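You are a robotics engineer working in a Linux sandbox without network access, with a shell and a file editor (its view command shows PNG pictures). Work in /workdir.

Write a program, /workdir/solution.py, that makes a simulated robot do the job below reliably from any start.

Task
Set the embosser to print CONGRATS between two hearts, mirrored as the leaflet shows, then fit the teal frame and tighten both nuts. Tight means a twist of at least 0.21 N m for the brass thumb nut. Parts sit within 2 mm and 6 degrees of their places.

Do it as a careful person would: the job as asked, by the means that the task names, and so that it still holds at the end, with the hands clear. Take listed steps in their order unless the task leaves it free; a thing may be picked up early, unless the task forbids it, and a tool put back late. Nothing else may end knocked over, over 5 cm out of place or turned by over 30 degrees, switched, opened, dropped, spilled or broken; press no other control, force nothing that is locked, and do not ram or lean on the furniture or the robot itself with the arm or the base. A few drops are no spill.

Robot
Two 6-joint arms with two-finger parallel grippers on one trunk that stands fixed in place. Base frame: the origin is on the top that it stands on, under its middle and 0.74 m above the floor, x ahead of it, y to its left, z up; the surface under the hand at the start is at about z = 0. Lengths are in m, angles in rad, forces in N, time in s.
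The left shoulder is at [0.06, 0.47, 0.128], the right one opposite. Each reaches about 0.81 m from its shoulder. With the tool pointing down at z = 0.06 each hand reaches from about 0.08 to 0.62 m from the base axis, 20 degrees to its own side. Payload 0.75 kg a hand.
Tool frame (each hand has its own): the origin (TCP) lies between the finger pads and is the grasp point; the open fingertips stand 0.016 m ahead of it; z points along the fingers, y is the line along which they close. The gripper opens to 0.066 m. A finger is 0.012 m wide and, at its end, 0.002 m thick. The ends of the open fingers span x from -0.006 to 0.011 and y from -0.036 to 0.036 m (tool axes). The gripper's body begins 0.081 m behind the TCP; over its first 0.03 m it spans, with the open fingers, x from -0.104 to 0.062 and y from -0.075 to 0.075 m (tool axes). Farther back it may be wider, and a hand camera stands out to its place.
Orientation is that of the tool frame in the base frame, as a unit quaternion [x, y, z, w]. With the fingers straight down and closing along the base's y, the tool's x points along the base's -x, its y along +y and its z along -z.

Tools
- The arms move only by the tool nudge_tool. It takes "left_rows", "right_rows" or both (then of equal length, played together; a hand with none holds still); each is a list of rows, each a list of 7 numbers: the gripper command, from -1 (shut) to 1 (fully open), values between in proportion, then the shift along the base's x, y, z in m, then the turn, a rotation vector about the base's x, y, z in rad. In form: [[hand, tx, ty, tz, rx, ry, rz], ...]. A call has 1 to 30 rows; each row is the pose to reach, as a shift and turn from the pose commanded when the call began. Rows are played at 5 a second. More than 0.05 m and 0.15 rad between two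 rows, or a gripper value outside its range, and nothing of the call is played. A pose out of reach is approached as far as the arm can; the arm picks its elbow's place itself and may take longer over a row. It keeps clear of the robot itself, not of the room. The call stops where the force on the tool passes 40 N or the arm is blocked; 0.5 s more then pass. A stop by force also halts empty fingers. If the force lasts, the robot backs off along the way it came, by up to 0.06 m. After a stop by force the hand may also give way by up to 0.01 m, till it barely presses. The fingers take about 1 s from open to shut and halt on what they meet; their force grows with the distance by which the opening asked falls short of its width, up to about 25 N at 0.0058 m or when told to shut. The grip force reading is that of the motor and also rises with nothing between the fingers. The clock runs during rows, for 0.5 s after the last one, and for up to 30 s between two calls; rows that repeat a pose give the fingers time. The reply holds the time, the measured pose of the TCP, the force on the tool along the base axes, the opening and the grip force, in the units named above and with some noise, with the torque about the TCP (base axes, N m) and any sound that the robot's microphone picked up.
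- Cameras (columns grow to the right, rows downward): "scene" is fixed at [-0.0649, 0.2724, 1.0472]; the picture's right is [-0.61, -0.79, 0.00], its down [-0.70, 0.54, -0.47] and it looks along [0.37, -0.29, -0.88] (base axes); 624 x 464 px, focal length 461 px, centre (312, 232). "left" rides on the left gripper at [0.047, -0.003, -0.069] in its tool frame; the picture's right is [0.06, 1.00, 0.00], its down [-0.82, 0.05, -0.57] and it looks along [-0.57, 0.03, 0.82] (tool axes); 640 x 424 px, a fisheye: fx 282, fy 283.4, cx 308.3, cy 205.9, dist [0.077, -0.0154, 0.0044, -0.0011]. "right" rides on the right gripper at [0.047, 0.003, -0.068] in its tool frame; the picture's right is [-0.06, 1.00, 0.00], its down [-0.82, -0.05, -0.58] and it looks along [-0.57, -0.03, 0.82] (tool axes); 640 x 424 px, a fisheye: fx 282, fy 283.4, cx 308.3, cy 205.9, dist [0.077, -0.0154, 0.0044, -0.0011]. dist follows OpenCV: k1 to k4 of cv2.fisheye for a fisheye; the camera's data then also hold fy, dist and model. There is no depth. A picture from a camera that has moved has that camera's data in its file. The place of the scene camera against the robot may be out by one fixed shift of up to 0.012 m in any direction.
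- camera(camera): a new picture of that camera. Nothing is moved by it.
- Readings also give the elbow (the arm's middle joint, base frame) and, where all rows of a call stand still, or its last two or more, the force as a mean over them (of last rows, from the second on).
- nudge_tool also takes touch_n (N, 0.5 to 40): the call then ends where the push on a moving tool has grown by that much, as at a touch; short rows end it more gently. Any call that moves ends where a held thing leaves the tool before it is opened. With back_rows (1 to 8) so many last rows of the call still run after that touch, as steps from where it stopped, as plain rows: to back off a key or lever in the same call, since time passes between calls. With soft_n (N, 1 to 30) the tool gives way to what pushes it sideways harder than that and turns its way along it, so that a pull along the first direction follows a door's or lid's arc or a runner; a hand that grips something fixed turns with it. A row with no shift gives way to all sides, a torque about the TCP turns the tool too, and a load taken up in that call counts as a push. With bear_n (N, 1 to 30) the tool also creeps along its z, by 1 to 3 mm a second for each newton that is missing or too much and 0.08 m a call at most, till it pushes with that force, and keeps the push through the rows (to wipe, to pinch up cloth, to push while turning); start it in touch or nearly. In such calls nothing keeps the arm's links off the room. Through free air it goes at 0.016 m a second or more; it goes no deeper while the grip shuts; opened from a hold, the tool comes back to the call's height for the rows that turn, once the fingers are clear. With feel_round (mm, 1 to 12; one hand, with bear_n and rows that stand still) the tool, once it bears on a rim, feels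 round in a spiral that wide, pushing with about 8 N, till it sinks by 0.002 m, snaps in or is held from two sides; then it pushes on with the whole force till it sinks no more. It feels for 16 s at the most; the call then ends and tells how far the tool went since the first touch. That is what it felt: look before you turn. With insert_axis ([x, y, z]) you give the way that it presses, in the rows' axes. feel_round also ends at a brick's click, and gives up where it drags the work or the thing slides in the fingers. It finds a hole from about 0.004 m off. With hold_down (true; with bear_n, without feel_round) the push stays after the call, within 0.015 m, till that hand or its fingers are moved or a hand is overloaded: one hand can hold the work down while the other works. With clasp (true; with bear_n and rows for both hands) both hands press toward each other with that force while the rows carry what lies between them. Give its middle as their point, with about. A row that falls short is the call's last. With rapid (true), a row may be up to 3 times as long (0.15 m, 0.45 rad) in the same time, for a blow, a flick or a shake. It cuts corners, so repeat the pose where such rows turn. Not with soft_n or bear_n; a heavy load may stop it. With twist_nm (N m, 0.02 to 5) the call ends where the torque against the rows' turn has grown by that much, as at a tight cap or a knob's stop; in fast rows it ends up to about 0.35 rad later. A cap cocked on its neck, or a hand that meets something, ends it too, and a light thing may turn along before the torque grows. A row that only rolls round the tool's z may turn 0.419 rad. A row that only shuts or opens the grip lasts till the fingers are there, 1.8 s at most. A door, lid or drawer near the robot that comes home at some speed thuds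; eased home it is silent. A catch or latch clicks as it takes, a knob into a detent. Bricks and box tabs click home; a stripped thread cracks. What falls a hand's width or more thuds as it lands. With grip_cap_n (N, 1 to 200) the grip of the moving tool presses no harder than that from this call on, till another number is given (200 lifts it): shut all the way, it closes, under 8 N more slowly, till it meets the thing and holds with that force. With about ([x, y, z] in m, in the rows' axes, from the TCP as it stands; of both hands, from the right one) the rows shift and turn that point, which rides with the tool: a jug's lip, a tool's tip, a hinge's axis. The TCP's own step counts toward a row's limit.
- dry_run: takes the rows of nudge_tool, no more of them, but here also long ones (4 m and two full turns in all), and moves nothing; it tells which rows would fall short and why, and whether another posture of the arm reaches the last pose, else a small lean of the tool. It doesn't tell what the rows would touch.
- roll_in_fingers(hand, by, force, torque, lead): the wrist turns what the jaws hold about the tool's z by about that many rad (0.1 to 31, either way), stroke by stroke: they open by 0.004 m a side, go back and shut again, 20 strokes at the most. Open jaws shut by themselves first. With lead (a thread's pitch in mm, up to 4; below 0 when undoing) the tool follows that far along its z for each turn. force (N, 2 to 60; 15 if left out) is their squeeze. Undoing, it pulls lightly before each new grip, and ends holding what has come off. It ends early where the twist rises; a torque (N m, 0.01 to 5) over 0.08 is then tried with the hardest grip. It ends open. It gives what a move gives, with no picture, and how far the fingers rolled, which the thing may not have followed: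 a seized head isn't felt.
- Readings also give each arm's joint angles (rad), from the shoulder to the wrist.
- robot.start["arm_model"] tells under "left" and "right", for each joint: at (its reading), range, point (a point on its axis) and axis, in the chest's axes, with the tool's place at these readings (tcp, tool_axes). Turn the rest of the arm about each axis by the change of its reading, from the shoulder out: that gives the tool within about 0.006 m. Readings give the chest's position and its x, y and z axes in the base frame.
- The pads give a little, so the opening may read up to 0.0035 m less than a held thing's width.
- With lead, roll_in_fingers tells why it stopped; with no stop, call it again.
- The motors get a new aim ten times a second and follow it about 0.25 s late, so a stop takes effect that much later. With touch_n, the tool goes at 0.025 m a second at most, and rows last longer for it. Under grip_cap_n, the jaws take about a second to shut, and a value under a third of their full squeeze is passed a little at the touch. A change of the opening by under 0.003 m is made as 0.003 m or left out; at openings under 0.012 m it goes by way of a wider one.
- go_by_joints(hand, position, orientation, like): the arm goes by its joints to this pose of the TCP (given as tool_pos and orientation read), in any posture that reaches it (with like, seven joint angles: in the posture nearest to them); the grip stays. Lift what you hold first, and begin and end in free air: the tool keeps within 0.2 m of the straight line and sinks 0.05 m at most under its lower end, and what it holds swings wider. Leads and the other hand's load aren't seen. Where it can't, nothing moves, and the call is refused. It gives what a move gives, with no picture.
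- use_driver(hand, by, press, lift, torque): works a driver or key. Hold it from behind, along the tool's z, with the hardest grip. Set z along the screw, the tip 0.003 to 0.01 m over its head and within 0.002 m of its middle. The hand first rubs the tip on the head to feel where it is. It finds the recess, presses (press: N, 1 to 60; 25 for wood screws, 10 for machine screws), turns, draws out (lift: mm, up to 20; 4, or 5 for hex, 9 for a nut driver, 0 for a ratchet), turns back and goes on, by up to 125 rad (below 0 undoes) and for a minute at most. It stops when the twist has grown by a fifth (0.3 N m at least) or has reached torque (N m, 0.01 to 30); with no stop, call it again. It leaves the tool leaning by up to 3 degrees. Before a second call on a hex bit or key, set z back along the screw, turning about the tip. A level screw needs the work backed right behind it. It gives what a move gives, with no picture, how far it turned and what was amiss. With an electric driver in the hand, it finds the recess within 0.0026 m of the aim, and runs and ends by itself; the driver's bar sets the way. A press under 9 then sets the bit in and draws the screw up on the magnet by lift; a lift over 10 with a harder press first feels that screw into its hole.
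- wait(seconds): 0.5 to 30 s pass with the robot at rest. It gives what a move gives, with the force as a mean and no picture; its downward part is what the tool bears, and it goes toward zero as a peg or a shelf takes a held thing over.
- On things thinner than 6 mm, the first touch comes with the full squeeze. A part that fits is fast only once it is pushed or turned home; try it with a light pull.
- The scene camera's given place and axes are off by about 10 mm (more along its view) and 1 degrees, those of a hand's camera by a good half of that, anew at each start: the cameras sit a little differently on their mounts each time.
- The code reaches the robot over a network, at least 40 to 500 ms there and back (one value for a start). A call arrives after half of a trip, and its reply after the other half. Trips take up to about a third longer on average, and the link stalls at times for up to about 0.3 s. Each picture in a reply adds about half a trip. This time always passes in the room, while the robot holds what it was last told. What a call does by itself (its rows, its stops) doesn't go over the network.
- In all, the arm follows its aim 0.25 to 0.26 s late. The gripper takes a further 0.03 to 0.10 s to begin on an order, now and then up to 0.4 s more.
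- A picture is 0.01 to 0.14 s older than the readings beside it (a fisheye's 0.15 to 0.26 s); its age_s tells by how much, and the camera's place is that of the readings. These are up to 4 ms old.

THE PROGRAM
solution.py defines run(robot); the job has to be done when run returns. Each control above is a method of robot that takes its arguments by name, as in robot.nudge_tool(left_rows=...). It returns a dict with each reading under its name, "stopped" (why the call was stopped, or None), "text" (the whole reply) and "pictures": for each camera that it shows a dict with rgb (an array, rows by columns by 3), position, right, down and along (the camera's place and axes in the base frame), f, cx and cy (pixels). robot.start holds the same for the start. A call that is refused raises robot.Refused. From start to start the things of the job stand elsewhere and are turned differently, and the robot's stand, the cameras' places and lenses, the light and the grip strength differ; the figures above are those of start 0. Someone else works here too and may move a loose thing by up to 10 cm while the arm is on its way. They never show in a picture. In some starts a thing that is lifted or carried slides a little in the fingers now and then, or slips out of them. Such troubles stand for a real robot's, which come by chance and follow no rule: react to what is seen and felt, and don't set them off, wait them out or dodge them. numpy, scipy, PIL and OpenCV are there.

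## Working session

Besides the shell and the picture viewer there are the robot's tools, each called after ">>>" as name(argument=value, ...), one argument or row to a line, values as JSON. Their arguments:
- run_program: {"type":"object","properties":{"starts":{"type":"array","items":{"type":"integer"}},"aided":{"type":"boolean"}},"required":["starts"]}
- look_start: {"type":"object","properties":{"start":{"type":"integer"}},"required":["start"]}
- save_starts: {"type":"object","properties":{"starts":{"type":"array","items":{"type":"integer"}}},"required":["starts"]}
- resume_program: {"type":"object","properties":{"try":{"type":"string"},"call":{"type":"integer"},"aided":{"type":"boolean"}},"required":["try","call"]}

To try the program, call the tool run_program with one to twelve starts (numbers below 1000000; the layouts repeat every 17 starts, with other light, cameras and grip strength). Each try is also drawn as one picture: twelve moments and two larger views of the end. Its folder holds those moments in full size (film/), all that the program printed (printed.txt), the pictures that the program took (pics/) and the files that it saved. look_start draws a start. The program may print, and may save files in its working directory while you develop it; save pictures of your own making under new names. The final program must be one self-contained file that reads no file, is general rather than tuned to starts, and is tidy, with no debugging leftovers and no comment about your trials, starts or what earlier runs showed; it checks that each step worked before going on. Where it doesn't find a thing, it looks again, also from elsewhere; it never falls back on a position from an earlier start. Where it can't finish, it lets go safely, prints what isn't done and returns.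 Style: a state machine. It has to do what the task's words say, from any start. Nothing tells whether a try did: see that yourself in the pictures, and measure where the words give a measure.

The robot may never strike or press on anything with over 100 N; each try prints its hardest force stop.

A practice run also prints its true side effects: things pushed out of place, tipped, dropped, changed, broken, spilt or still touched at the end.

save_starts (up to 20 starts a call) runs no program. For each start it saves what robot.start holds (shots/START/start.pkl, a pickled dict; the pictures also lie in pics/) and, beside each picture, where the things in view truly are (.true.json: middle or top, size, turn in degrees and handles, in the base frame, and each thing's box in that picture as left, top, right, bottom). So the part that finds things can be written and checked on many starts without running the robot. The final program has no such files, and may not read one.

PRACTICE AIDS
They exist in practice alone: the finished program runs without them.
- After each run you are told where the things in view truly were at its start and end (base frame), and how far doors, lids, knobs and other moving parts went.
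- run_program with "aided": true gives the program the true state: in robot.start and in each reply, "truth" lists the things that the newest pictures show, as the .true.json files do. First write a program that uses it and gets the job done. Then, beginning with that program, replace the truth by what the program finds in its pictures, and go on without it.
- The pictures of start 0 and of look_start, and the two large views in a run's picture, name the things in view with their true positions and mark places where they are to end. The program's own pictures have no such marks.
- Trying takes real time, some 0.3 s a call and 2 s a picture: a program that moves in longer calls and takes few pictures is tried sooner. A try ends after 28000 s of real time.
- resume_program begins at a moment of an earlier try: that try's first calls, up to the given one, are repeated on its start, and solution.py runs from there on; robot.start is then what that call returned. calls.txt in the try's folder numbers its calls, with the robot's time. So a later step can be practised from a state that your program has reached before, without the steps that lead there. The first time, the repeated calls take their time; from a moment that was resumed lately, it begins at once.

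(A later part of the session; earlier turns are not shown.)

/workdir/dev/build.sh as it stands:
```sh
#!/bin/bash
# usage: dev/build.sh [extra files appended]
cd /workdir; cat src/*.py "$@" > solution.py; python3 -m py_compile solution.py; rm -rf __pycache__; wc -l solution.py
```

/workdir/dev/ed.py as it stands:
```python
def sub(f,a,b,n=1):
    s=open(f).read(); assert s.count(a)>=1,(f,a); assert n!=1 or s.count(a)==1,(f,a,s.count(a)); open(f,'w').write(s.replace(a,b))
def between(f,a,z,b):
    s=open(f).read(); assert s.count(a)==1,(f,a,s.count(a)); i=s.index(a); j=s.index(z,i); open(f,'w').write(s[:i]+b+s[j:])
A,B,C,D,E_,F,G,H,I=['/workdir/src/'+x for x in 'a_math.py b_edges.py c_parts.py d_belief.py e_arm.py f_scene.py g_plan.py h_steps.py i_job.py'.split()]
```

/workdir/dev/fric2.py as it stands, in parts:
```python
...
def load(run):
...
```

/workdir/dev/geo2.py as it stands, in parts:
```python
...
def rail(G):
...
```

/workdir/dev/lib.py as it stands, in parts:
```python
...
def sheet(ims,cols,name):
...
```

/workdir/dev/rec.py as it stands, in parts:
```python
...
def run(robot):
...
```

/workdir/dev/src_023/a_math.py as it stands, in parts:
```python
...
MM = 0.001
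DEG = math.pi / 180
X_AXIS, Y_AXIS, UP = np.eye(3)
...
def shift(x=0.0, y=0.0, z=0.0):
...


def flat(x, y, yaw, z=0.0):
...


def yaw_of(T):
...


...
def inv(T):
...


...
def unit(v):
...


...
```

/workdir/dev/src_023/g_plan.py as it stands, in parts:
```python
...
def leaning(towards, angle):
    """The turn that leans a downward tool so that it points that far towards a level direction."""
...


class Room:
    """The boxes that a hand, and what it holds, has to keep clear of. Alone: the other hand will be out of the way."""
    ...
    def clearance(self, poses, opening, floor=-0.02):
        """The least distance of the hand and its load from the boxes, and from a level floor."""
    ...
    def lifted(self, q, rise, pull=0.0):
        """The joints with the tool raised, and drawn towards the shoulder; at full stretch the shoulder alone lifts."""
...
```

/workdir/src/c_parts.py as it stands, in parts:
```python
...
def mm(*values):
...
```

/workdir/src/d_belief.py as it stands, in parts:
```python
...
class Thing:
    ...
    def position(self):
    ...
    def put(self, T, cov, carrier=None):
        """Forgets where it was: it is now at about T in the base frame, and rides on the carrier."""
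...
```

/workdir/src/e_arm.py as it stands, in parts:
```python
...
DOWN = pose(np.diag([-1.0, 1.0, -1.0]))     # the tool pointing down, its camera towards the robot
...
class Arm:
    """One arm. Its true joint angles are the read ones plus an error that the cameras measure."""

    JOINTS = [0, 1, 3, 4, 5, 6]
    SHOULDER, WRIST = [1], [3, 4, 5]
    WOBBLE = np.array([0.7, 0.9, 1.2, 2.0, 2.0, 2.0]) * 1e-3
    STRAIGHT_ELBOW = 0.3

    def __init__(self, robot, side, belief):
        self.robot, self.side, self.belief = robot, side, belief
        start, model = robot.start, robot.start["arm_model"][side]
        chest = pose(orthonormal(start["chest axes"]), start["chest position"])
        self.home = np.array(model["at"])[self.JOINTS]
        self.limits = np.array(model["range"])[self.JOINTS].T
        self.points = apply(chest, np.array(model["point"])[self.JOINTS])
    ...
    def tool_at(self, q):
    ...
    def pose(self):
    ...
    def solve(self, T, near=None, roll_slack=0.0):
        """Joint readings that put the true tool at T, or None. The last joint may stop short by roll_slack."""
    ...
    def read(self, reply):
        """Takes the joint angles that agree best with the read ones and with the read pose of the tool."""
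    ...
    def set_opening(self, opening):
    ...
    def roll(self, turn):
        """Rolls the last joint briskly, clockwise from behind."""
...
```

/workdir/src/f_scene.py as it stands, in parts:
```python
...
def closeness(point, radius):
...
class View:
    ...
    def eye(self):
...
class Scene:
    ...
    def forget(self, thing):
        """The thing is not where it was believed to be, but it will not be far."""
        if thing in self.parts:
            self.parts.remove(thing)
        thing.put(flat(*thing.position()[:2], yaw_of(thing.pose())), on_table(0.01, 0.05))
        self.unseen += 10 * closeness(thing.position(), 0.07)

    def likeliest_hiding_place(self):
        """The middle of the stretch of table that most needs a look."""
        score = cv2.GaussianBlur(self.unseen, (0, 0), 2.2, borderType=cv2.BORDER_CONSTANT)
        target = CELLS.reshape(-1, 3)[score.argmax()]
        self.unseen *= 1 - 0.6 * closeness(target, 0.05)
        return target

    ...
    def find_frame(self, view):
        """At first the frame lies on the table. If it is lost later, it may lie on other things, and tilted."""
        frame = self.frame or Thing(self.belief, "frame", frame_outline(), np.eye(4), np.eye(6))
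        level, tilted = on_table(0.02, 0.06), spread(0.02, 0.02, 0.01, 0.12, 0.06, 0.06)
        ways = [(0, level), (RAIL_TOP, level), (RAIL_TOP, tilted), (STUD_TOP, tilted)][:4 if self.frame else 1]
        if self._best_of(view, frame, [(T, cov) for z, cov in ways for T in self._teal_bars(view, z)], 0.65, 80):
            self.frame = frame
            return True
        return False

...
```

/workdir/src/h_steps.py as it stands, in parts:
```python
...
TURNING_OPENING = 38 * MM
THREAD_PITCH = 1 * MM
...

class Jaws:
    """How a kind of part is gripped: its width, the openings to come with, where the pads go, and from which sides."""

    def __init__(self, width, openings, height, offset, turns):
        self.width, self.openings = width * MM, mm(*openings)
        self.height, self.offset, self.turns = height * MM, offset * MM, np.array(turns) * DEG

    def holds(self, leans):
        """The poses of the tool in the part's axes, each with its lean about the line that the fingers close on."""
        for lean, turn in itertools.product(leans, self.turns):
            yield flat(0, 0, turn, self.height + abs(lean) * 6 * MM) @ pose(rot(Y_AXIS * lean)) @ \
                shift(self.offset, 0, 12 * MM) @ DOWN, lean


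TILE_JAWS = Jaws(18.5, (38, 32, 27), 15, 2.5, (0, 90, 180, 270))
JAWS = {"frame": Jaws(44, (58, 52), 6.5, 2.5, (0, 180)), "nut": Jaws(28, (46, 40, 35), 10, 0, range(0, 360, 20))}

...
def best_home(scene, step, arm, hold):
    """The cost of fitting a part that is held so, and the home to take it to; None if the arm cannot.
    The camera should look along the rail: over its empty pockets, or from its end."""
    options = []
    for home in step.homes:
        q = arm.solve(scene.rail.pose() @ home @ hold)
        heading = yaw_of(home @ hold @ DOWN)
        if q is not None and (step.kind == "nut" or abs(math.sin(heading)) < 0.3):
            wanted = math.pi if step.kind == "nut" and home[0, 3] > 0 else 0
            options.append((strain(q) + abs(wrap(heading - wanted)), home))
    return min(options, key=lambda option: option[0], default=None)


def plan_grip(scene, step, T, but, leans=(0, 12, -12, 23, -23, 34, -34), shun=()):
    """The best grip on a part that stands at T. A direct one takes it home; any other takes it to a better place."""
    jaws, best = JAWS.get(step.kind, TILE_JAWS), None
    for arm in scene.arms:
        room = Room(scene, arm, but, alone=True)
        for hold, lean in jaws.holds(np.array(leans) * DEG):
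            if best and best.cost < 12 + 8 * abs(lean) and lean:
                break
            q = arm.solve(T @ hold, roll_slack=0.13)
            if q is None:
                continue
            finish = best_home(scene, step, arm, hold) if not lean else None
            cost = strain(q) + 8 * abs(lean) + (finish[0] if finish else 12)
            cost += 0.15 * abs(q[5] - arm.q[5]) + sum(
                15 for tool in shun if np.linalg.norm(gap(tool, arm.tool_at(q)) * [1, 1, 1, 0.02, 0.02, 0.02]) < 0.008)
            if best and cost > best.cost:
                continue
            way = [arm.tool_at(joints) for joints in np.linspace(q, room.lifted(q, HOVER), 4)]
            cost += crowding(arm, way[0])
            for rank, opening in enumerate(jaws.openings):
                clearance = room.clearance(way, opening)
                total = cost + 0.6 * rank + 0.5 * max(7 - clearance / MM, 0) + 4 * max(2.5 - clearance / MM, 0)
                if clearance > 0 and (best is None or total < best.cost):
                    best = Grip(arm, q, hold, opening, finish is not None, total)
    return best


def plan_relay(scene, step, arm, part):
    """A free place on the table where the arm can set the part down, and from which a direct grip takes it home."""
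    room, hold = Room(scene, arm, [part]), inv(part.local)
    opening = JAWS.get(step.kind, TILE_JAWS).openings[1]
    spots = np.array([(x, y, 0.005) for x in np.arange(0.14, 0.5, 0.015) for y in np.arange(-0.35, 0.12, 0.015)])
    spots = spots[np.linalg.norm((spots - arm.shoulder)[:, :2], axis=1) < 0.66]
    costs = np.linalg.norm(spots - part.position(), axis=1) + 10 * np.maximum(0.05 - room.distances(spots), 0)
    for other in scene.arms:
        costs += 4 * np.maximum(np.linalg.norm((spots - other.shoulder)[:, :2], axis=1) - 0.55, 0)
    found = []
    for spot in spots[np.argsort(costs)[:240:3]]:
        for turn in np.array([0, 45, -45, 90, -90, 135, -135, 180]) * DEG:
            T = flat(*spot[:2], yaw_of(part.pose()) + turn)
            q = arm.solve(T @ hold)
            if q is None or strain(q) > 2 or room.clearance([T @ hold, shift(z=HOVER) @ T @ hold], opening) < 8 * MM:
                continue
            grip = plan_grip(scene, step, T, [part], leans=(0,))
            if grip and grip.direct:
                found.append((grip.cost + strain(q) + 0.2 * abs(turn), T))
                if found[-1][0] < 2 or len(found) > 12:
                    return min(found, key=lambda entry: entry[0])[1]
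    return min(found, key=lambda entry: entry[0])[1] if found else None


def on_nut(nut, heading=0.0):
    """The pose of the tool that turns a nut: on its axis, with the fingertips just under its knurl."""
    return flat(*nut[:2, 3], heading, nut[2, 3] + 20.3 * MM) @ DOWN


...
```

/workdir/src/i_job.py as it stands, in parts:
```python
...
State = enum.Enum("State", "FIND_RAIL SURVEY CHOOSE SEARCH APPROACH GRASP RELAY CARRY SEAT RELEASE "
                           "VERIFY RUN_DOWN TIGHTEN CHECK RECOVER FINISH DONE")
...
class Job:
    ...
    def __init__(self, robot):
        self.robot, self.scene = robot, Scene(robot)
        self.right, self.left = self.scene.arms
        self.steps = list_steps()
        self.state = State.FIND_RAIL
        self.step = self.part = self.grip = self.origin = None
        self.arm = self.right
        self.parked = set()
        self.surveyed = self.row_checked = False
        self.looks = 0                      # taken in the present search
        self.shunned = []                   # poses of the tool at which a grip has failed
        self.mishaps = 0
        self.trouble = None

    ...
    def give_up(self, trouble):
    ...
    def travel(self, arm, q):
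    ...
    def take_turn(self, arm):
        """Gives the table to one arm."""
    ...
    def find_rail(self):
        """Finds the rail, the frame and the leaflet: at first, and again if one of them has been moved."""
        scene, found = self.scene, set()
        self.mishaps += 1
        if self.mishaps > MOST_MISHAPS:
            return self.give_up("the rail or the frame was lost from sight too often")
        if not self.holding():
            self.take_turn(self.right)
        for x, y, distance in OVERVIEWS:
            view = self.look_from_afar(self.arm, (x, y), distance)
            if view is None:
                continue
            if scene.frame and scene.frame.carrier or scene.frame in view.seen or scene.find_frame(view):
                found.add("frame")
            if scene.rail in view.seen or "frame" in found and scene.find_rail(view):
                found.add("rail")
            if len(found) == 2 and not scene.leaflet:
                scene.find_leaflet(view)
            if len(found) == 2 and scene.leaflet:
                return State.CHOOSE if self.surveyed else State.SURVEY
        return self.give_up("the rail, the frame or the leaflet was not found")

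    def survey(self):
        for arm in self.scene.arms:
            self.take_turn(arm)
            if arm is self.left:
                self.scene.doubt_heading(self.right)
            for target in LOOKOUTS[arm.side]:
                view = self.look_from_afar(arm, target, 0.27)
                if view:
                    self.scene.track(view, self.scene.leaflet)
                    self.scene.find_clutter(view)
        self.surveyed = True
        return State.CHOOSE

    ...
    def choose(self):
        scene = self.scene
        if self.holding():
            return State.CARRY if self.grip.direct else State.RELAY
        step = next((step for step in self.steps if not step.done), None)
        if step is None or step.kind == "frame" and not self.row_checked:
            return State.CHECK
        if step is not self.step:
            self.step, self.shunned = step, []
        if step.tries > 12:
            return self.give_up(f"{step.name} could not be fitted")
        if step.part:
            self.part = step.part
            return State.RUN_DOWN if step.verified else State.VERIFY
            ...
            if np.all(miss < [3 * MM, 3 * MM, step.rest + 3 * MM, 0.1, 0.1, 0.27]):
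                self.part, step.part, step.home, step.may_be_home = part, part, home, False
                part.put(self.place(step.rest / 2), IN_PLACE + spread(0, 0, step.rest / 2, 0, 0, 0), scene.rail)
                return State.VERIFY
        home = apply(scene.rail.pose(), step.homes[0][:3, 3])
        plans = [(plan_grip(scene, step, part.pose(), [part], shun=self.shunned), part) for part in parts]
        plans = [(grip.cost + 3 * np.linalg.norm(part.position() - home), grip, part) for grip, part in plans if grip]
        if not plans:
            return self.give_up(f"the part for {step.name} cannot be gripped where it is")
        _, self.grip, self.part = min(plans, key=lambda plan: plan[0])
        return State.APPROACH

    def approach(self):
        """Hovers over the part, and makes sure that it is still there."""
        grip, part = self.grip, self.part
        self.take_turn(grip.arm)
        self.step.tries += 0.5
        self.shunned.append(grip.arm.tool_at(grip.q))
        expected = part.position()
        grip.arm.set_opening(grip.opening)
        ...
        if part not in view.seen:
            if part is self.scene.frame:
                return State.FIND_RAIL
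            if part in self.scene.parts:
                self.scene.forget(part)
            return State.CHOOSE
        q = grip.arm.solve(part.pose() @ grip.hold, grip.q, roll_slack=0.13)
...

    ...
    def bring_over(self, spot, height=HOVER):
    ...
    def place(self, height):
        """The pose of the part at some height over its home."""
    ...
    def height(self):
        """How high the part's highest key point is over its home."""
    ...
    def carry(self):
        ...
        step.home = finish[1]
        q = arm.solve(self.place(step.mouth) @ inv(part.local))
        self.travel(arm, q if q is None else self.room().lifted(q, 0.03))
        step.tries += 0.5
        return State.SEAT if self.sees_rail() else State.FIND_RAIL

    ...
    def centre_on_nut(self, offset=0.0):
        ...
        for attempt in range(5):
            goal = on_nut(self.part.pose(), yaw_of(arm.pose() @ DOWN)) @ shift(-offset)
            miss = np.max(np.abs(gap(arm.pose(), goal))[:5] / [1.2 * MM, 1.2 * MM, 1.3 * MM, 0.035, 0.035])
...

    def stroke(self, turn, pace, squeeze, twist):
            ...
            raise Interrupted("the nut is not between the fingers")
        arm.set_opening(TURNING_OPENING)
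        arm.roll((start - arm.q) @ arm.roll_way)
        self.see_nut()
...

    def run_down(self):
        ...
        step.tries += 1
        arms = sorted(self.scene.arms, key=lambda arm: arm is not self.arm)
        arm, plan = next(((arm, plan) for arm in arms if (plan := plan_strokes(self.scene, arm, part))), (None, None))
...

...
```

```bash
cd /workdir; cat > /tmp/e2.py <<'EOF'
exec(open('/workdir/dev/ed.py').read())
sub(E_,"STRAIGHT_ELBOW = 0.3","STRAIGHT_ELBOW = 0.45")
sub(H,"q = arm.solve(scene.rail.pose() @ home @ hold)","q = arm.solve(scene.rail.pose() @ shift(z=step.mouth + 4 * MM) @ home @ hold)")
sub(H,'''            if best and best.cost < 12 + 8 * abs(lean) and lean:
                break
''','''            may_finish = abs(lean) <= jaws.fitting_lean
            if best and best.cost < 8 * abs(lean) + (0 if may_finish else 12):
                break
''')
sub(H,"finish = best_home(scene, step, arm, hold) if not lean else None","finish = best_home(scene, step, arm, hold) if may_finish else None")
between(H,"class Jaws:","    def holds",'''class Jaws:
    """How a kind of part is gripped: its width, the openings to come with, where the pads go, from which sides,
    and how far the tool may lean if the part is to be fitted with that grip."""

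    def __init__(self, width, openings, height, offset, turns, fitting_lean=0):
        self.width, self.openings = width * MM, mm(*openings)
        self.height, self.offset = height * MM, offset * MM
        self.turns, self.fitting_lean = np.array(turns) * DEG, fitting_lean * DEG

''')
sub(H,"10, 0, range(0, 360, 20))","10, 0, range(0, 360, 20), 15)")
sub(H,"grip = plan_grip(scene, step, T, [part], leans=(0,))","grip = plan_grip(scene, step, T, [part], leans=(0, 12, -12))")
s=open(H).read(); s=s[:s.index("def on_nut(")]+'''def on_nut(nut, lean, heading=0.0):
    """The pose of the tool that turns a nut: on its axis, with the fingertips just under its knurl."""
    return shift(*nut.position() + 12 * MM * UP) @ lean @ flat(0, 0, heading, 8.3 * MM) @ DOWN


def plan_strokes(scene, arm, nut, lean):
    """The joints at which the strokes on a nut begin, and how far each may turn; None if the arm cannot.
    The camera should begin by looking along the rail."""
    room, q = Room(scene, arm, [nut], alone=True), arm.solve(on_nut(nut, lean), roll_slack=1)
    if q is None or q[2] < 0.6:
        return None
    rolls = np.arange(-2.9, 2.95, 0.1)
    starts = [np.r_[q[:5], roll * arm.roll_way[5]] for roll in rolls]
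    tools = [arm.tool_at(joints) for joints in starts]
    clear = [room.clearance([T, shift(z=0.02) @ T], TURNING_OPENING) > 4 * MM for T in tools]
    outward = unit(nut.position() - scene.rail.position())
    for count in (30, 20, 12, 6):
        options = [first for first in range(len(rolls) - count) if all(clear[first:first + count + 1])]
        if options:
            return starts[max(options, key=lambda first: tools[first][:3, 0] @ outward)], count * 0.1
    return None
'''; open(H,'w').write(s)
sub(I,"on_nut(self.part.pose(), yaw_of(arm.pose() @ DOWN))","on_nut(self.part, self.lean, yaw_of(arm.pose() @ DOWN))")
between(I,"        arms = sorted(self.scene.arms, key=lambda arm: arm is not self.arm)","        self.take_turn(arm)\n        arm.set_opening(TURN",'''        for angle, arm in itertools.product(range(8), sorted(self.scene.arms, key=lambda arm: arm is not self.arm)):
            self.lean = leaning(part.position() - arm.shoulder, angle * DEG)
            if plan := plan_strokes(self.scene, arm, part, self.lean):
                break
        else:
            return self.give_up(f"there is no room to turn {step.name}")
        start, span = plan
''')
sub(I,"        self.arm = self.right\n","        self.arm = self.right\n        self.lean = np.eye(4)               # of the tool on a nut that is at the end of its reach\n")
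sub(I,'''        q = arm.solve(self.place(step.mouth) @ inv(part.local))
        self.travel(arm, q if q is None else self.room().lifted(q, 0.03))
''','''        self.bring_over(self.place(step.mouth + 4 * MM), 0.026)
''')
EOF
python3 /tmp/e2.py; cat > dev/x11.py <<'EOF'
RESUME=("/workdir/runs/023_start2", 441)
def _upgrade(job):
    for s in job.steps: s.verified = bool(s.part)
def experiment(job):
    _upgrade(job); job.run()
EOF
dev/build.sh dev/rec.py dev/x11.py
```

```text
2185 solution.py
```

>>> resume_program(
  try="023_start2",
  call=441,
  aided=true,
)

```text
start 2: the program ran to its end; ended at 1286 s after 147 calls; force stops 0; side effects: none; picture: runs/027_start2/film.png
truly, at the start (base frame, m): embosser rail middle [0.401, -0.161, 0.021], turned -99.0 degrees; heart tile middle [0.242, 0.044, 0.013], turned 11.0 degrees; letter c tile middle [0.24, -0.204, 0.013], turned 9.0 degrees; letter o tile middle [0.504, -0.404, 0.013], turned -119.0 degrees; letter n tile middle [0.56, 0.083, 0.013], turned -43.0 degrees; letter g tile middle [0.217, -0.058, 0.013], turned 122.0 degrees; letter r tile middle [0.414, -0.444, 0.013], turned -101.0 degrees; letter a tile middle [0.306, -0.225, 0.013], turned -9.0 degrees; letter t tile middle [0.38, -0.38, 0.013], turned -116.0 degrees; letter s tile middle [0.463, 0.088, 0.013], turned 12.0 degrees; heart tile middle [0.331, -0.462, 0.013], turned 115.0 degrees; clamp frame middle [0.493, -0.195, 0.005], turned -90.0 degrees; brass thumb nut middle [0.505, 0.053, 0.009], turned -86.0 degrees; brass thumb nut middle [0.516, -0.474, 0.009], turned 28.0 degrees; spacer sleeve middle [0.479, 0.184, 0.066], turned -90.0 degrees; brass bush middle [0.417, 0.184, 0.027], turned -90.0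 degrees
truly, at the end (base frame, m): embosser rail middle [0.404, -0.148, 0.021], turned -102.0 degrees; heart tile middle [0.424, -0.056, 0.027], turned -102.0 degrees; letter c tile middle [0.388, -0.22, 0.027], turned -102.0 degrees; letter o tile middle [0.392, -0.2, 0.027], turned -103.0 degrees; letter n tile middle [0.397, -0.179, 0.027], turned -102.0 degrees; letter g tile middle [0.401, -0.159, 0.027], turned -102.0 degrees; letter r tile middle [0.406, -0.138, 0.027], turned -102.0 degrees; letter a tile middle [0.41, -0.118, 0.027], turned -102.0 degrees; letter t tile middle [0.415, -0.097, 0.027], turned -102.0 degrees; letter s tile middle [0.419, -0.077, 0.027], turned 78.0 degrees; heart tile middle [0.384, -0.241, 0.027], turned -102.0 degrees; clamp frame middle [0.404, -0.148, 0.025], turned -103.0 degrees; brass thumb nut middle [0.435, -0.008, 0.039], turned 20.0 degrees; brass thumb nut middle [0.373, -0.288, 0.039], turned -177.0 degrees; bearing plate middle [0.293, 0.425, 0.005], turned -90.0 degrees; letter e tile middle [0.288, -0.315, 0.013], turned -86.0 degrees
RUN_DOWN: stopped in row 12 (right hand): the held thing left the tool; the commanded pose is now the measured one
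TIGHTEN: the left arm cannot reach
not done: the left nut
there is no room to turn the left nut
errors [array([ 0.4,  0.1, -0.6,  2.1, -2.4, -0.6]), array([-1.4, -0.5,  0.5,  0.3,  1.4, -1.6])] clock 1286.3
```

```bash
cd /workdir; grep -v "pic " runs/027_start2/trace.txt | cut -c1-170 | head -70
```

```text
441 t=0 choose the left nut left
441 t=0 relay the left nut left
447 t=970 choose the left nut left
   grip right [335.3  -5.4   0. ] direct True cost 1.8 open 0.046 q [1.1, 0.87, 0.9, -0.21, 1.54, -0.95] cpu 4.3
447 t=970 approach the left nut left
452 t=993 grasp the left nut right
   opening 0.027
455 t=1000 choose the left nut right
455 t=1000 carry the left nut right
458 t=1010 seat the left nut right
   turn 461 [-0.1  3.3  0.4] got [-0.4  0.5  2.8 -1.5 -0.5 -0.1] at [-0.6 -0.9 17.1  2.6  2.6  3.4]
   turn 462 [ 2.6  1.  -0.2] got [ 0.  -0.3  0.2 -0.1 -2.4 -0. ] at [-0.7 -1.4 17.2  0.2  2.9  3.2]
   turn 463 [2.7 3.2 0. ] got [ 0.5  0.2 -0.4  0.4  7.7 -0.3] at [-0.2  0.2 16.9  7.6  2.2  4.8]
   turn 464 [ 1.  -4.2 -0.6] got [ 0.3 -1.1  1.1 -0.2 -7.6  0.6] at [-0.2 -1.2 17.5  0.2  2.6  3.6]
   turn 465 [16.6] got [-0.3 11.8  0.9  2.8 -4.3 -0.7] at [ 0.2 -1.  10.4  8.5 -0.3  3.1]
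   turn 467 [7.1] got [-0.9  2.7  4.   4.4 -3.4  0.3] at [ 0.5 -0.6  7.7 19.7 -2.9  0.9]
468 t=1023 release the left nut right
   turn 469 [2.8] got [-0.   0.4  0.1  0.8 -2.2 -0.2] at [ 0.6 -0.7  7.5 21.9 -2.8  0.9]
471 t=1029 verify the left nut right
   done True [ 0.3 -0.7  6.3  2.1  0.9  0. ]
472 t=1029 choose the left nut right
472 t=1029 run_down the left nut right
   stroke 483 3.0 0.1 False [-0.4  0.4 20.4] h 5.39 yaw 343.0 0.045 [0.398, -0.16] -100.0
   stroke 487 3.0 0.1 False [-2.   0.3 19.9] h 5.07 yaw 172.0 0.044 [0.398, -0.16] -100.0
   stroke 492 3.0 0.1 False [-0.4 -0.3 19.1] h 4.79 yaw 8.0 0.044 [0.398, -0.16] -100.0
   stroke 500 3.0 0.1 False [-2.9  0.3 21.5] h 4.61 yaw 190.0 0.043 [0.398, -0.16] -100.0
   stroke 505 3.0 0.1 False [-1.2 -0.3 20.7] h 4.20 yaw 20.0 0.043 [0.397, -0.16] -100.0
   stroke 510 3.0 0.1 False [-0.8 -0.5 19.7] h 4.11 yaw 218.0 0.042 [0.397, -0.16] -100.0
   stroke 518 3.0 0.1 False [ 0.7 -0.1 17.5] h 3.96 yaw 46.0 0.042 [0.396, -0.16] -99.0
   stroke 524 3.0 0.1 False [-1.9 -0.1 19.6] h 3.76 yaw 244.0 0.041 [0.396, -0.16] -99.0
   stroke 529 3.0 0.1 False [-1.   0.6 21. ] h 3.61 yaw 71.0 0.041 [0.396, -0.16] -99.0
   stroke 533 3.0 0.1 False [-0.9  0.3 20.8] h 3.42 yaw 264.0 0.041 [0.396, -0.16] -99.0
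   stroke 537 3.0 0.1 False [ 0.5 -0.3 20.9] h 3.21 yaw 92.0 0.04 [0.396, -0.16] -99.0
   stroke 541 3.0 0.1 False [-0.7  0.8 20.6] h 3.13 yaw 279.0 0.04 [0.394, -0.16] -99.0
   stroke 547 3.0 0.1 False [ 0.3  0.  19. ] h 2.96 yaw 137.0 0.039 [0.394, -0.16] -99.0
   STOP stopped in row 12 (right hand): the held thing left the tool; the commanded pose is now the measured
549 t=1197 recover the left nut right
552 t=1202 choose the left nut right
552 t=1202 run_down the left nut right
   stroke 562 3.0 0.1 True [ 1.3  0.5 20.6] h 1.11 yaw 133.0 0.039 [0.401, -0.147] -101.0
   stroke 569 2.2 0.1 True [ 1.2  2.  19.2] h 0.96 yaw 128.0 0.039 [0.401, -0.147] -101.0
569 t=1236 tighten the left nut left
   stroke 574 0.6 0.4 False [ 3.1 -0.3 19.5] h 0.93 yaw 126.0 0.039 [0.401, -0.147] -101.0
   stroke 579 0.6 0.4 False [ 1.6 -0.4 19.1] h 0.53 yaw 124.0 0.039 [0.404, -0.148] -102.0
   stroke 584 0.6 0.4 False [ 3.3  1.1 19.8] h 0.18 yaw 122.0 0.039 [0.404, -0.148] -102.0
   STOP the left arm cannot reach
584 t=1274 recover the left nut left
587 t=1278 choose the left nut left
587 t=1278 run_down the left nut left
587 t=1278 finish the left nut left
```

```bash
cd /workdir; grep "pic " runs/027_start2/trace.txt | cut -c1-130 | sed -n 8,26p; python3 dev/rp.py 027_start2 2 "(100,0,540,330)" 2 483 524 547 562 2>&1 | tail -3
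```

```text
   pic 476 right rail:12/12 frame:10/12! nut:46/60 parts EP
   pic 483 right rail:8/9 frame:10/10! ♥:8/8! nut:60/66 parts EP
   pic 487 right rail:8/9 frame:7/8! ♥:7/7! nut:55/66 parts EP
   pic 492 right rail:8/9 frame:9/10! ♥:7/7! nut:54/66 parts EP
   pic 500 right rail:6/9 frame:8/9! nut:60/67 parts EP
   pic 505 right rail:8/10 frame:7/7! nut:51/63 parts EP
   pic 510 right rail:7/10 frame:6/7! nut:57/67 parts EP
   pic 518 right rail:9/11 frame:6/7! nut:53/64 parts EP
   pic 524 right rail:9/11 frame:6/9! nut:55/66 parts EP
   pic 529 right rail:8/11 frame:6/8! nut:58/65 parts EP
   pic 533 right rail:10/12 frame:5/7! nut:55/65 parts EP
   pic 537 right rail:11/12 frame:6/7! nut:55/67 parts EP
   pic 541 right rail:8/11 frame:7/12! nut:55/67 parts EP
   pic 547 right rail:11/12 frame:4/11! nut:56/66 parts EP
   pic 552 right rail:18/19 frame:36/39 ♥:57/61 A:22/23 T:62/65 nut:59/69 S:79/82 parts EP
   pic 556 left rail:19/19 frame:16/19! nut:53/66 parts EP
   pic 562 left rail:13/13 frame:5/11! nut:53/68 parts EP
   pic 569 left rail:14/15 frame:7/11! nut:59/71 parts EP
   pic 574 left rail:16/16 frame:9/12! nut:60/69 parts EP
```

View /workdir/dev/a.png

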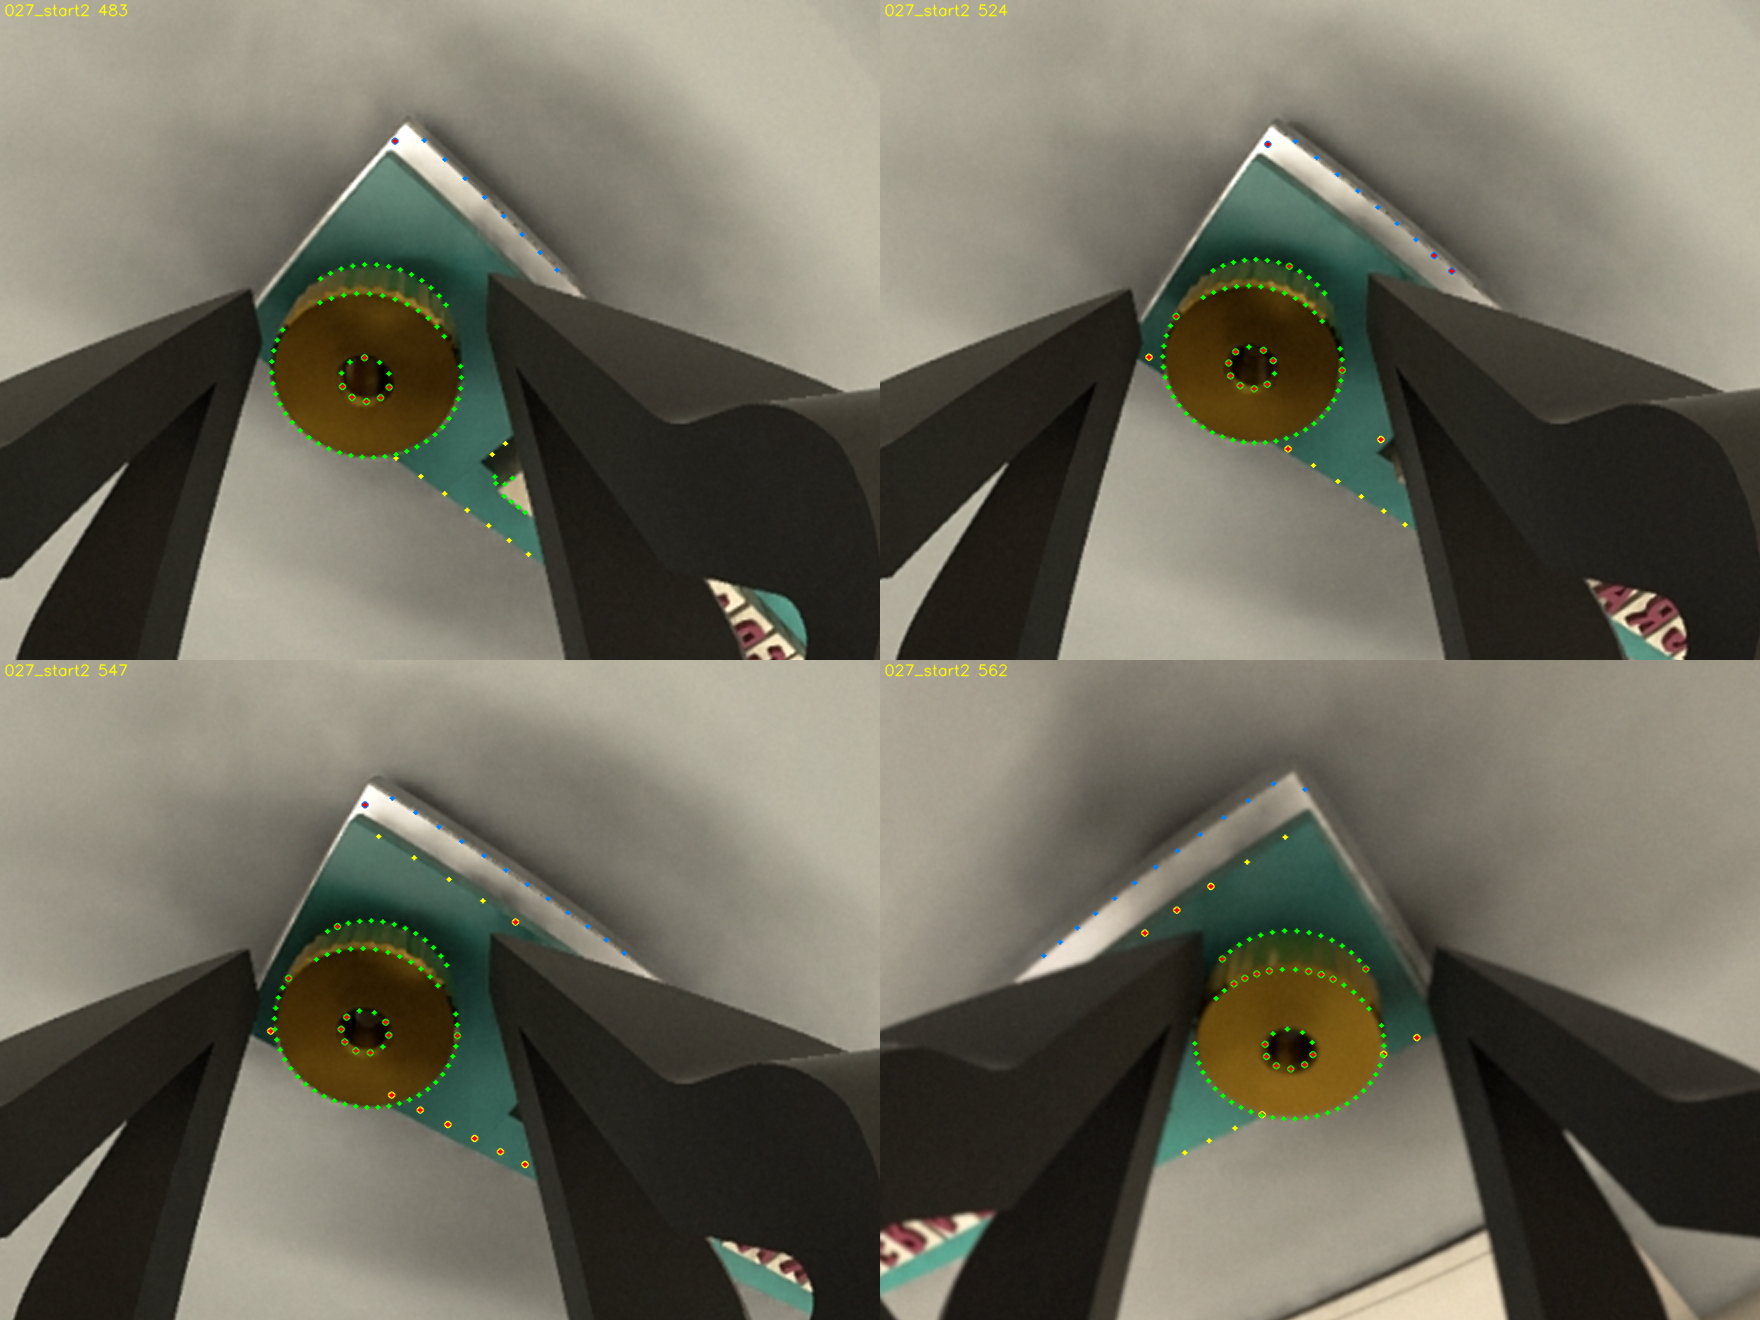

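```bash
cd /workdir; cat > /tmp/e3.py <<'EOF'
exec(open('/workdir/dev/ed.py').read())
sub(I,'''        arm.set_opening(TURNING_OPENING)
        arm.roll(''','''        if not resisted:
            self.part.local = self.part.local @ shift(z=-np.clip(self.height(), 0, turn / (2 * math.pi) * THREAD_PITCH))
        arm.set_opening(TURNING_OPENING)
        arm.roll(''')
sub(I,"itertools.product(range(8), sorted","itertools.product(range(11), sorted")
EOF
python3 /tmp/e3.py; cat > dev/x11.py <<'EOF'
RESUME=("/workdir/runs/027_start2", 472)
EOF
dev/build.sh dev/rec.py dev/x11.py
```

```text
2183 solution.py
```

>>> resume_program(
  try="027_start2",
  call=472,
  aided=true,
)

```text
start 2: the program ran to its end; ended at 1386 s after 148 calls; force stops 0; side effects: none; picture: runs/028_start2/film.png
truly, at the start (base frame, m): embosser rail middle [0.401, -0.161, 0.021], turned -99.0 degrees; heart tile middle [0.242, 0.044, 0.013], turned 11.0 degrees; letter c tile middle [0.24, -0.204, 0.013], turned 9.0 degrees; letter o tile middle [0.504, -0.404, 0.013], turned -119.0 degrees; letter n tile middle [0.56, 0.083, 0.013], turned -43.0 degrees; letter g tile middle [0.217, -0.058, 0.013], turned 122.0 degrees; letter r tile middle [0.414, -0.444, 0.013], turned -101.0 degrees; letter a tile middle [0.306, -0.225, 0.013], turned -9.0 degrees; letter t tile middle [0.38, -0.38, 0.013], turned -116.0 degrees; letter s tile middle [0.463, 0.088, 0.013], turned 12.0 degrees; heart tile middle [0.331, -0.462, 0.013], turned 115.0 degrees; clamp frame middle [0.493, -0.195, 0.005], turned -90.0 degrees; brass thumb nut middle [0.505, 0.053, 0.009], turned -86.0 degrees; brass thumb nut middle [0.516, -0.474, 0.009], turned 28.0 degrees; spacer sleeve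 middle [0.479, 0.184, 0.066], turned -90.0 degrees; brass bush middle [0.417, 0.184, 0.027], turned -90.0 degrees
truly, at the end (base frame, m): embosser rail middle [0.395, -0.161, 0.021], turned -99.0 degrees; heart tile middle [0.409, -0.067, 0.027], turned -99.0 degrees; letter c tile middle [0.383, -0.233, 0.027], turned -99.0 degrees; letter o tile middle [0.386, -0.212, 0.027], turned -99.0 degrees; letter n tile middle [0.389, -0.192, 0.027], turned -99.0 degrees; letter g tile middle [0.392, -0.171, 0.027], turned -99.0 degrees; letter r tile middle [0.396, -0.15, 0.027], turned -99.0 degrees; letter a tile middle [0.399, -0.129, 0.027], turned -99.0 degrees; letter t tile middle [0.402, -0.109, 0.027], turned -99.0 degrees; letter s tile middle [0.406, -0.088, 0.027], turned 81.0 degrees; heart tile middle [0.38, -0.254, 0.027], turned -99.0 degrees; clamp frame middle [0.395, -0.16, 0.025], turned -99.0 degrees; brass thumb nut middle [0.417, -0.019, 0.039], turned 21.0 degrees; brass thumb nut middle [0.372, -0.302, 0.039], turned -174.0 degrees; bearing plate middle [0.293, 0.425, 0.005], turned -90.0 degrees; letter e tile middle [0.288, -0.315, 0.013], turned -86.0 degrees
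the left nut holds a twist of 0.28 N m
the job is done
errors [array([ 0.4,  0.1, -0.6,  2.1, -2.4, -0.6]), array([-1.4, -0.6,  0.5,  0.3,  1.5, -1.6])] clock 1385.8
```

```bash
cd /workdir; grep "stroke\|STOP" runs/028_start2/trace.txt | cut -c1-120; cat > dev/x11.py <<'EOF'
RESUME=("/workdir/runs/023_start4", 342)
def experiment(job):
    for s in job.steps: s.verified = bool(s.part)
    job.run()
EOF
dev/build.sh dev/rec.py dev/x11.py
```

```text
   stroke 484 3.0 0.1 False [-2.   0.4 22.6] h 4.99 yaw 341.0 0.045 [0.398, -0.16] -100.0
   stroke 490 3.0 0.1 False [ 0.1 -0.1 19.5] h 4.28 yaw 168.0 0.044 [0.398, -0.16] -100.0
   stroke 495 3.0 0.1 False [-0.5 -0.4 20.3] h 3.63 yaw 9.0 0.044 [0.398, -0.16] -100.0
   stroke 502 3.0 0.1 False [-2.6  0.1 22. ] h 2.91 yaw 192.0 0.043 [0.398, -0.159] -100.0
   stroke 508 3.0 0.1 False [-0.7  0.1 21.2] h 2.34 yaw 22.0 0.043 [0.398, -0.159] -100.0
   stroke 512 3.0 0.1 False [-2.1  0.7 20.8] h 1.70 yaw 218.0 0.042 [0.398, -0.159] -100.0
   stroke 519 3.0 0.1 False [-0.6 -0.1 18.7] h 1.07 yaw 45.0 0.042 [0.398, -0.159] -100.0
   stroke 527 2.2 0.1 False [ 0.1 -0.7 17.8] h 0.61 yaw 282.0 0.042 [0.398, -0.159] -100.0
   stroke 533 2.2 0.1 False [-1.  -0.2 20.2] h 0.13 yaw 156.0 0.041 [0.399, -0.159] -100.0
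   stroke 538 2.2 0.1 False [ 0.   0.3 21.1] h -0.11 yaw 29.0 0.041 [0.399, -0.159] -100.0
   stroke 544 2.2 0.1 False [-1.5  0.2 20.9] h -0.32 yaw 260.0 0.041 [0.398, -0.16] -100.0
   stroke 550 2.2 0.1 False [-0.   0.6 19.9] h -0.56 yaw 136.0 0.04 [0.398, -0.16] -100.0
   stroke 555 2.2 0.1 False [ 0.3 -0.1 19. ] h -0.78 yaw 15.0 0.04 [0.398, -0.16] -100.0
   stroke 562 2.2 0.1 False [-1.1 -0.4 19.2] h -1.01 yaw 253.0 0.039 [0.396, -0.16] -99.0
   stroke 568 2.2 0.1 True [-0.2  0.4 18.6] h -1.10 yaw 144.0 0.039 [0.396, -0.16] -99.0
   stroke 574 0.6 0.4 False [ 2.4  0.8 21.2] h -1.24 yaw 128.0 0.039 [0.396, -0.16] -99.0
   stroke 580 0.6 0.4 False [ 1.5  1.  20.7] h -1.47 yaw 126.0 0.039 [0.393, -0.16] -98.0
   stroke 587 0.6 0.4 False [ 1.7 -1.5 19.2] h -1.39 yaw 125.0 0.039 [0.392, -0.16] -98.0
   stroke 591 0.6 0.4 False [ 2.1  1.3 20.5] h -1.27 yaw 124.0 0.039 [0.394, -0.16] -99.0
   stroke 599 0.6 0.4 False [ 0.1  0.8 23.4] h -1.35 yaw 123.0 0.039 [0.394, -0.16] -99.0
   stroke 604 0.6 0.4 False [ 1.1  0.8 19.1] h -1.27 yaw 122.0 0.039 [0.394, -0.16] -99.0
   stroke 609 0.6 0.4 False [ 0.2 -0.2 19.4] h -1.26 yaw 120.0 0.039 [0.394, -0.161] -99.0
   stroke 613 0.6 0.28 True [ 2.  -0.5 19.5] h -1.22 yaw 120.0 0.039 [0.395, -0.161] -99.0
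2186 solution.py
```

>>> resume_program(
  try="023_start4",
  call=342,
  aided=true,
)

```text
start 4: the program ran to its end; ended at 734 s after 5 calls; force stops 0; side effects: none; picture: runs/029_start4/film.png
truly, at the start (base frame, m): embosser rail middle [0.306, -0.111, 0.021], turned -90.0 degrees; heart tile middle [0.17, -0.013, 0.013], turned -70.0 degrees; letter c tile middle [0.346, -0.506, 0.013], turned -105.0 degrees; letter o tile middle [0.116, -0.335, 0.013], turned 176.0 degrees; letter n tile middle [0.225, -0.216, 0.013], turned -37.0 degrees; letter g tile middle [0.425, 0.165, 0.013], turned 170.0 degrees; letter r tile middle [0.13, -0.266, 0.013], turned -7.0 degrees; letter a tile middle [0.215, -0.166, 0.013], turned 62.0 degrees; letter t tile middle [0.231, -0.328, 0.013], turned 167.0 degrees; letter s tile middle [0.169, -0.069, 0.013], turned -146.0 degrees; heart tile middle [0.306, 0.117, 0.013], turned -130.0 degrees; clamp frame middle [0.393, -0.145, 0.005], turned -90.0 degrees; brass thumb nut middle [0.376, 0.089, 0.009], turned 16.0 degrees; brass thumb nut middle [0.285, -0.368, 0.009], turned 85.0 degrees; paper crimper leaflet middle [0.539, 0.475, 0.133], turned -90.0 degrees; hand wheel middle [0.403, 0.475, 0.014], turned 90.0 degrees
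truly, at the end (base frame, m): embosser rail middle [0.306, -0.111, 0.021], turned -90.0 degrees; heart tile middle [0.306, -0.205, 0.027], turned -91.0 degrees; letter c tile middle [0.306, -0.185, 0.027], turned -91.0 degrees; letter o tile middle [0.306, -0.164, 0.027], turned 89.0 degrees; letter n tile middle [0.306, -0.142, 0.027], turned -90.0 degrees; letter g tile middle [0.307, -0.121, 0.027], turned -90.0 degrees; letter r tile middle [0.306, -0.101, 0.027], turned -91.0 degrees; letter a tile middle [0.306, -0.08, 0.027], turned -90.0 degrees; letter t tile middle [0.307, -0.059, 0.027], turned -90.0 degrees; letter s tile middle [0.307, -0.037, 0.027], turned 90.0 degrees; heart tile middle [0.307, -0.016, 0.027], turned -90.0 degrees; clamp frame middle [0.306, -0.111, 0.025], turned -90.0 degrees; brass thumb nut middle [0.376, 0.089, 0.009], turned 16.0 degrees; brass thumb nut middle [0.285, -0.368, 0.009], turned 85.0 degrees; hand wheel middle [0.403, 0.475, 0.014], turned 90.0 degrees; drive roller middle [0.379, 0.296, 0.068], turned -90.0 degrees
truly, parts that move: pink fudge box inner wall turns from 90 (shut) to 0 (open) degrees: -0 at the start, -0 to -0 on the way, -0 at the end
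not done: the frame
not done: the right nut
not done: the left nut
the part for the frame cannot be gripped where it is
errors [array([ 0.5,  0.3,  0.8, -0.9, -1. , -1.1]), array([-1.5, -0.5,  0.4,  3.7,  1.1, -1. ])] clock 733.9
```

```bash
cd /workdir; cat > /tmp/e4.py <<'EOF'
exec(open('/workdir/dev/ed.py').read())
between(F,"        if thing in self.parts:\n            self.parts.remove(thing)","    def likeliest",'''        if thing is self.frame:
            self.frame = None
        elif thing in self.parts:
            self.parts.remove(thing)
            self.unseen += 10 * closeness(thing.position(), 0.07)
        thing.put(thing.pose(), np.eye(6))

''')
sub(F,"[:4 if self.frame else 1]","[:4 if self.rail else 1]")
between(I,"            if part is self.scene.frame:\n                return State.FIND_RAIL","            return State.CHOOSE\n        q = grip","            self.scene.forget(part)\n")
sub(I,'''        step = next((step for step in self.steps if not step.done), None)
''','''        if scene.frame is None:
            return State.FIND_RAIL
        step = next((step for step in self.steps if not step.done), None)
''')
sub(I,'''            return self.give_up(f"the part for {step.name} cannot be gripped where it is")
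''','''            print(f"the part for {step.name} cannot be gripped where it seems to be")
            step.tries += 4
            for part in parts:
                scene.forget(part)
            return State.CHOOSE
''')
EOF
python3 /tmp/e4.py; dev/build.sh dev/rec.py dev/x11.py; python3 -c "
exec(open('dev/lib.py').read()); sheet(pickle.load(open('/tmp/ims1.pkl','rb'))+pickle.load(open('/tmp/ims2.pkl','rb')),9,'dev/b.png')"
```

```text
2191 solution.py
```

>>> resume_program(
  try="023_start4",
  call=342,
  aided=true,
)

```text
start 4: the program ran to its end; ended at 1443 s after 299 calls; force stops 0; side effects: none; picture: runs/030_start4/film.png
truly, at the start (base frame, m): embosser rail middle [0.306, -0.111, 0.021], turned -90.0 degrees; heart tile middle [0.17, -0.013, 0.013], turned -70.0 degrees; letter c tile middle [0.346, -0.506, 0.013], turned -105.0 degrees; letter o tile middle [0.116, -0.335, 0.013], turned 176.0 degrees; letter n tile middle [0.225, -0.216, 0.013], turned -37.0 degrees; letter g tile middle [0.425, 0.165, 0.013], turned 170.0 degrees; letter r tile middle [0.13, -0.266, 0.013], turned -7.0 degrees; letter a tile middle [0.215, -0.166, 0.013], turned 62.0 degrees; letter t tile middle [0.231, -0.328, 0.013], turned 167.0 degrees; letter s tile middle [0.169, -0.069, 0.013], turned -146.0 degrees; heart tile middle [0.306, 0.117, 0.013], turned -130.0 degrees; clamp frame middle [0.393, -0.145, 0.005], turned -90.0 degrees; brass thumb nut middle [0.376, 0.089, 0.009], turned 16.0 degrees; brass thumb nut middle [0.285, -0.368, 0.009], turned 85.0 degrees; paper crimper leaflet middle [0.539, 0.475, 0.133], turned -90.0 degrees; hand wheel middle [0.403, 0.475, 0.014], turned 90.0 degrees
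truly, at the end (base frame, m): embosser rail middle [0.307, -0.112, 0.021], turned -91.0 degrees; heart tile middle [0.306, -0.206, 0.027], turned -91.0 degrees; letter c tile middle [0.306, -0.185, 0.027], turned -91.0 degrees; letter o tile middle [0.306, -0.164, 0.027], turned 89.0 degrees; letter n tile middle [0.306, -0.143, 0.027], turned -91.0 degrees; letter g tile middle [0.307, -0.122, 0.027], turned -91.0 degrees; letter r tile middle [0.307, -0.101, 0.027], turned -91.0 degrees; letter a tile middle [0.307, -0.08, 0.027], turned -91.0 degrees; letter t tile middle [0.308, -0.06, 0.027], turned -91.0 degrees; letter s tile middle [0.308, -0.038, 0.027], turned 89.0 degrees; heart tile middle [0.309, -0.017, 0.027], turned -91.0 degrees; clamp frame middle [0.307, -0.111, 0.025], turned -91.0 degrees; brass thumb nut middle [0.309, 0.031, 0.039], turned -52.0 degrees; brass thumb nut middle [0.305, -0.255, 0.039], turned -103.0 degrees; hand wheel middle [0.403, 0.475, 0.014], turned 90.0 degrees; drive roller middle [0.379, 0.296, 0.068], turned -90.0 degrees
the right nut holds a twist of 0.28 N m
the left nut holds a twist of 0.28 N m
the job is done
errors [array([ 0.5,  0.3,  0.7, -0.9, -0.9, -1. ]), array([-1.5, -0.5,  0.3,  3.7,  1.1, -1. ])] clock 1442.8
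```

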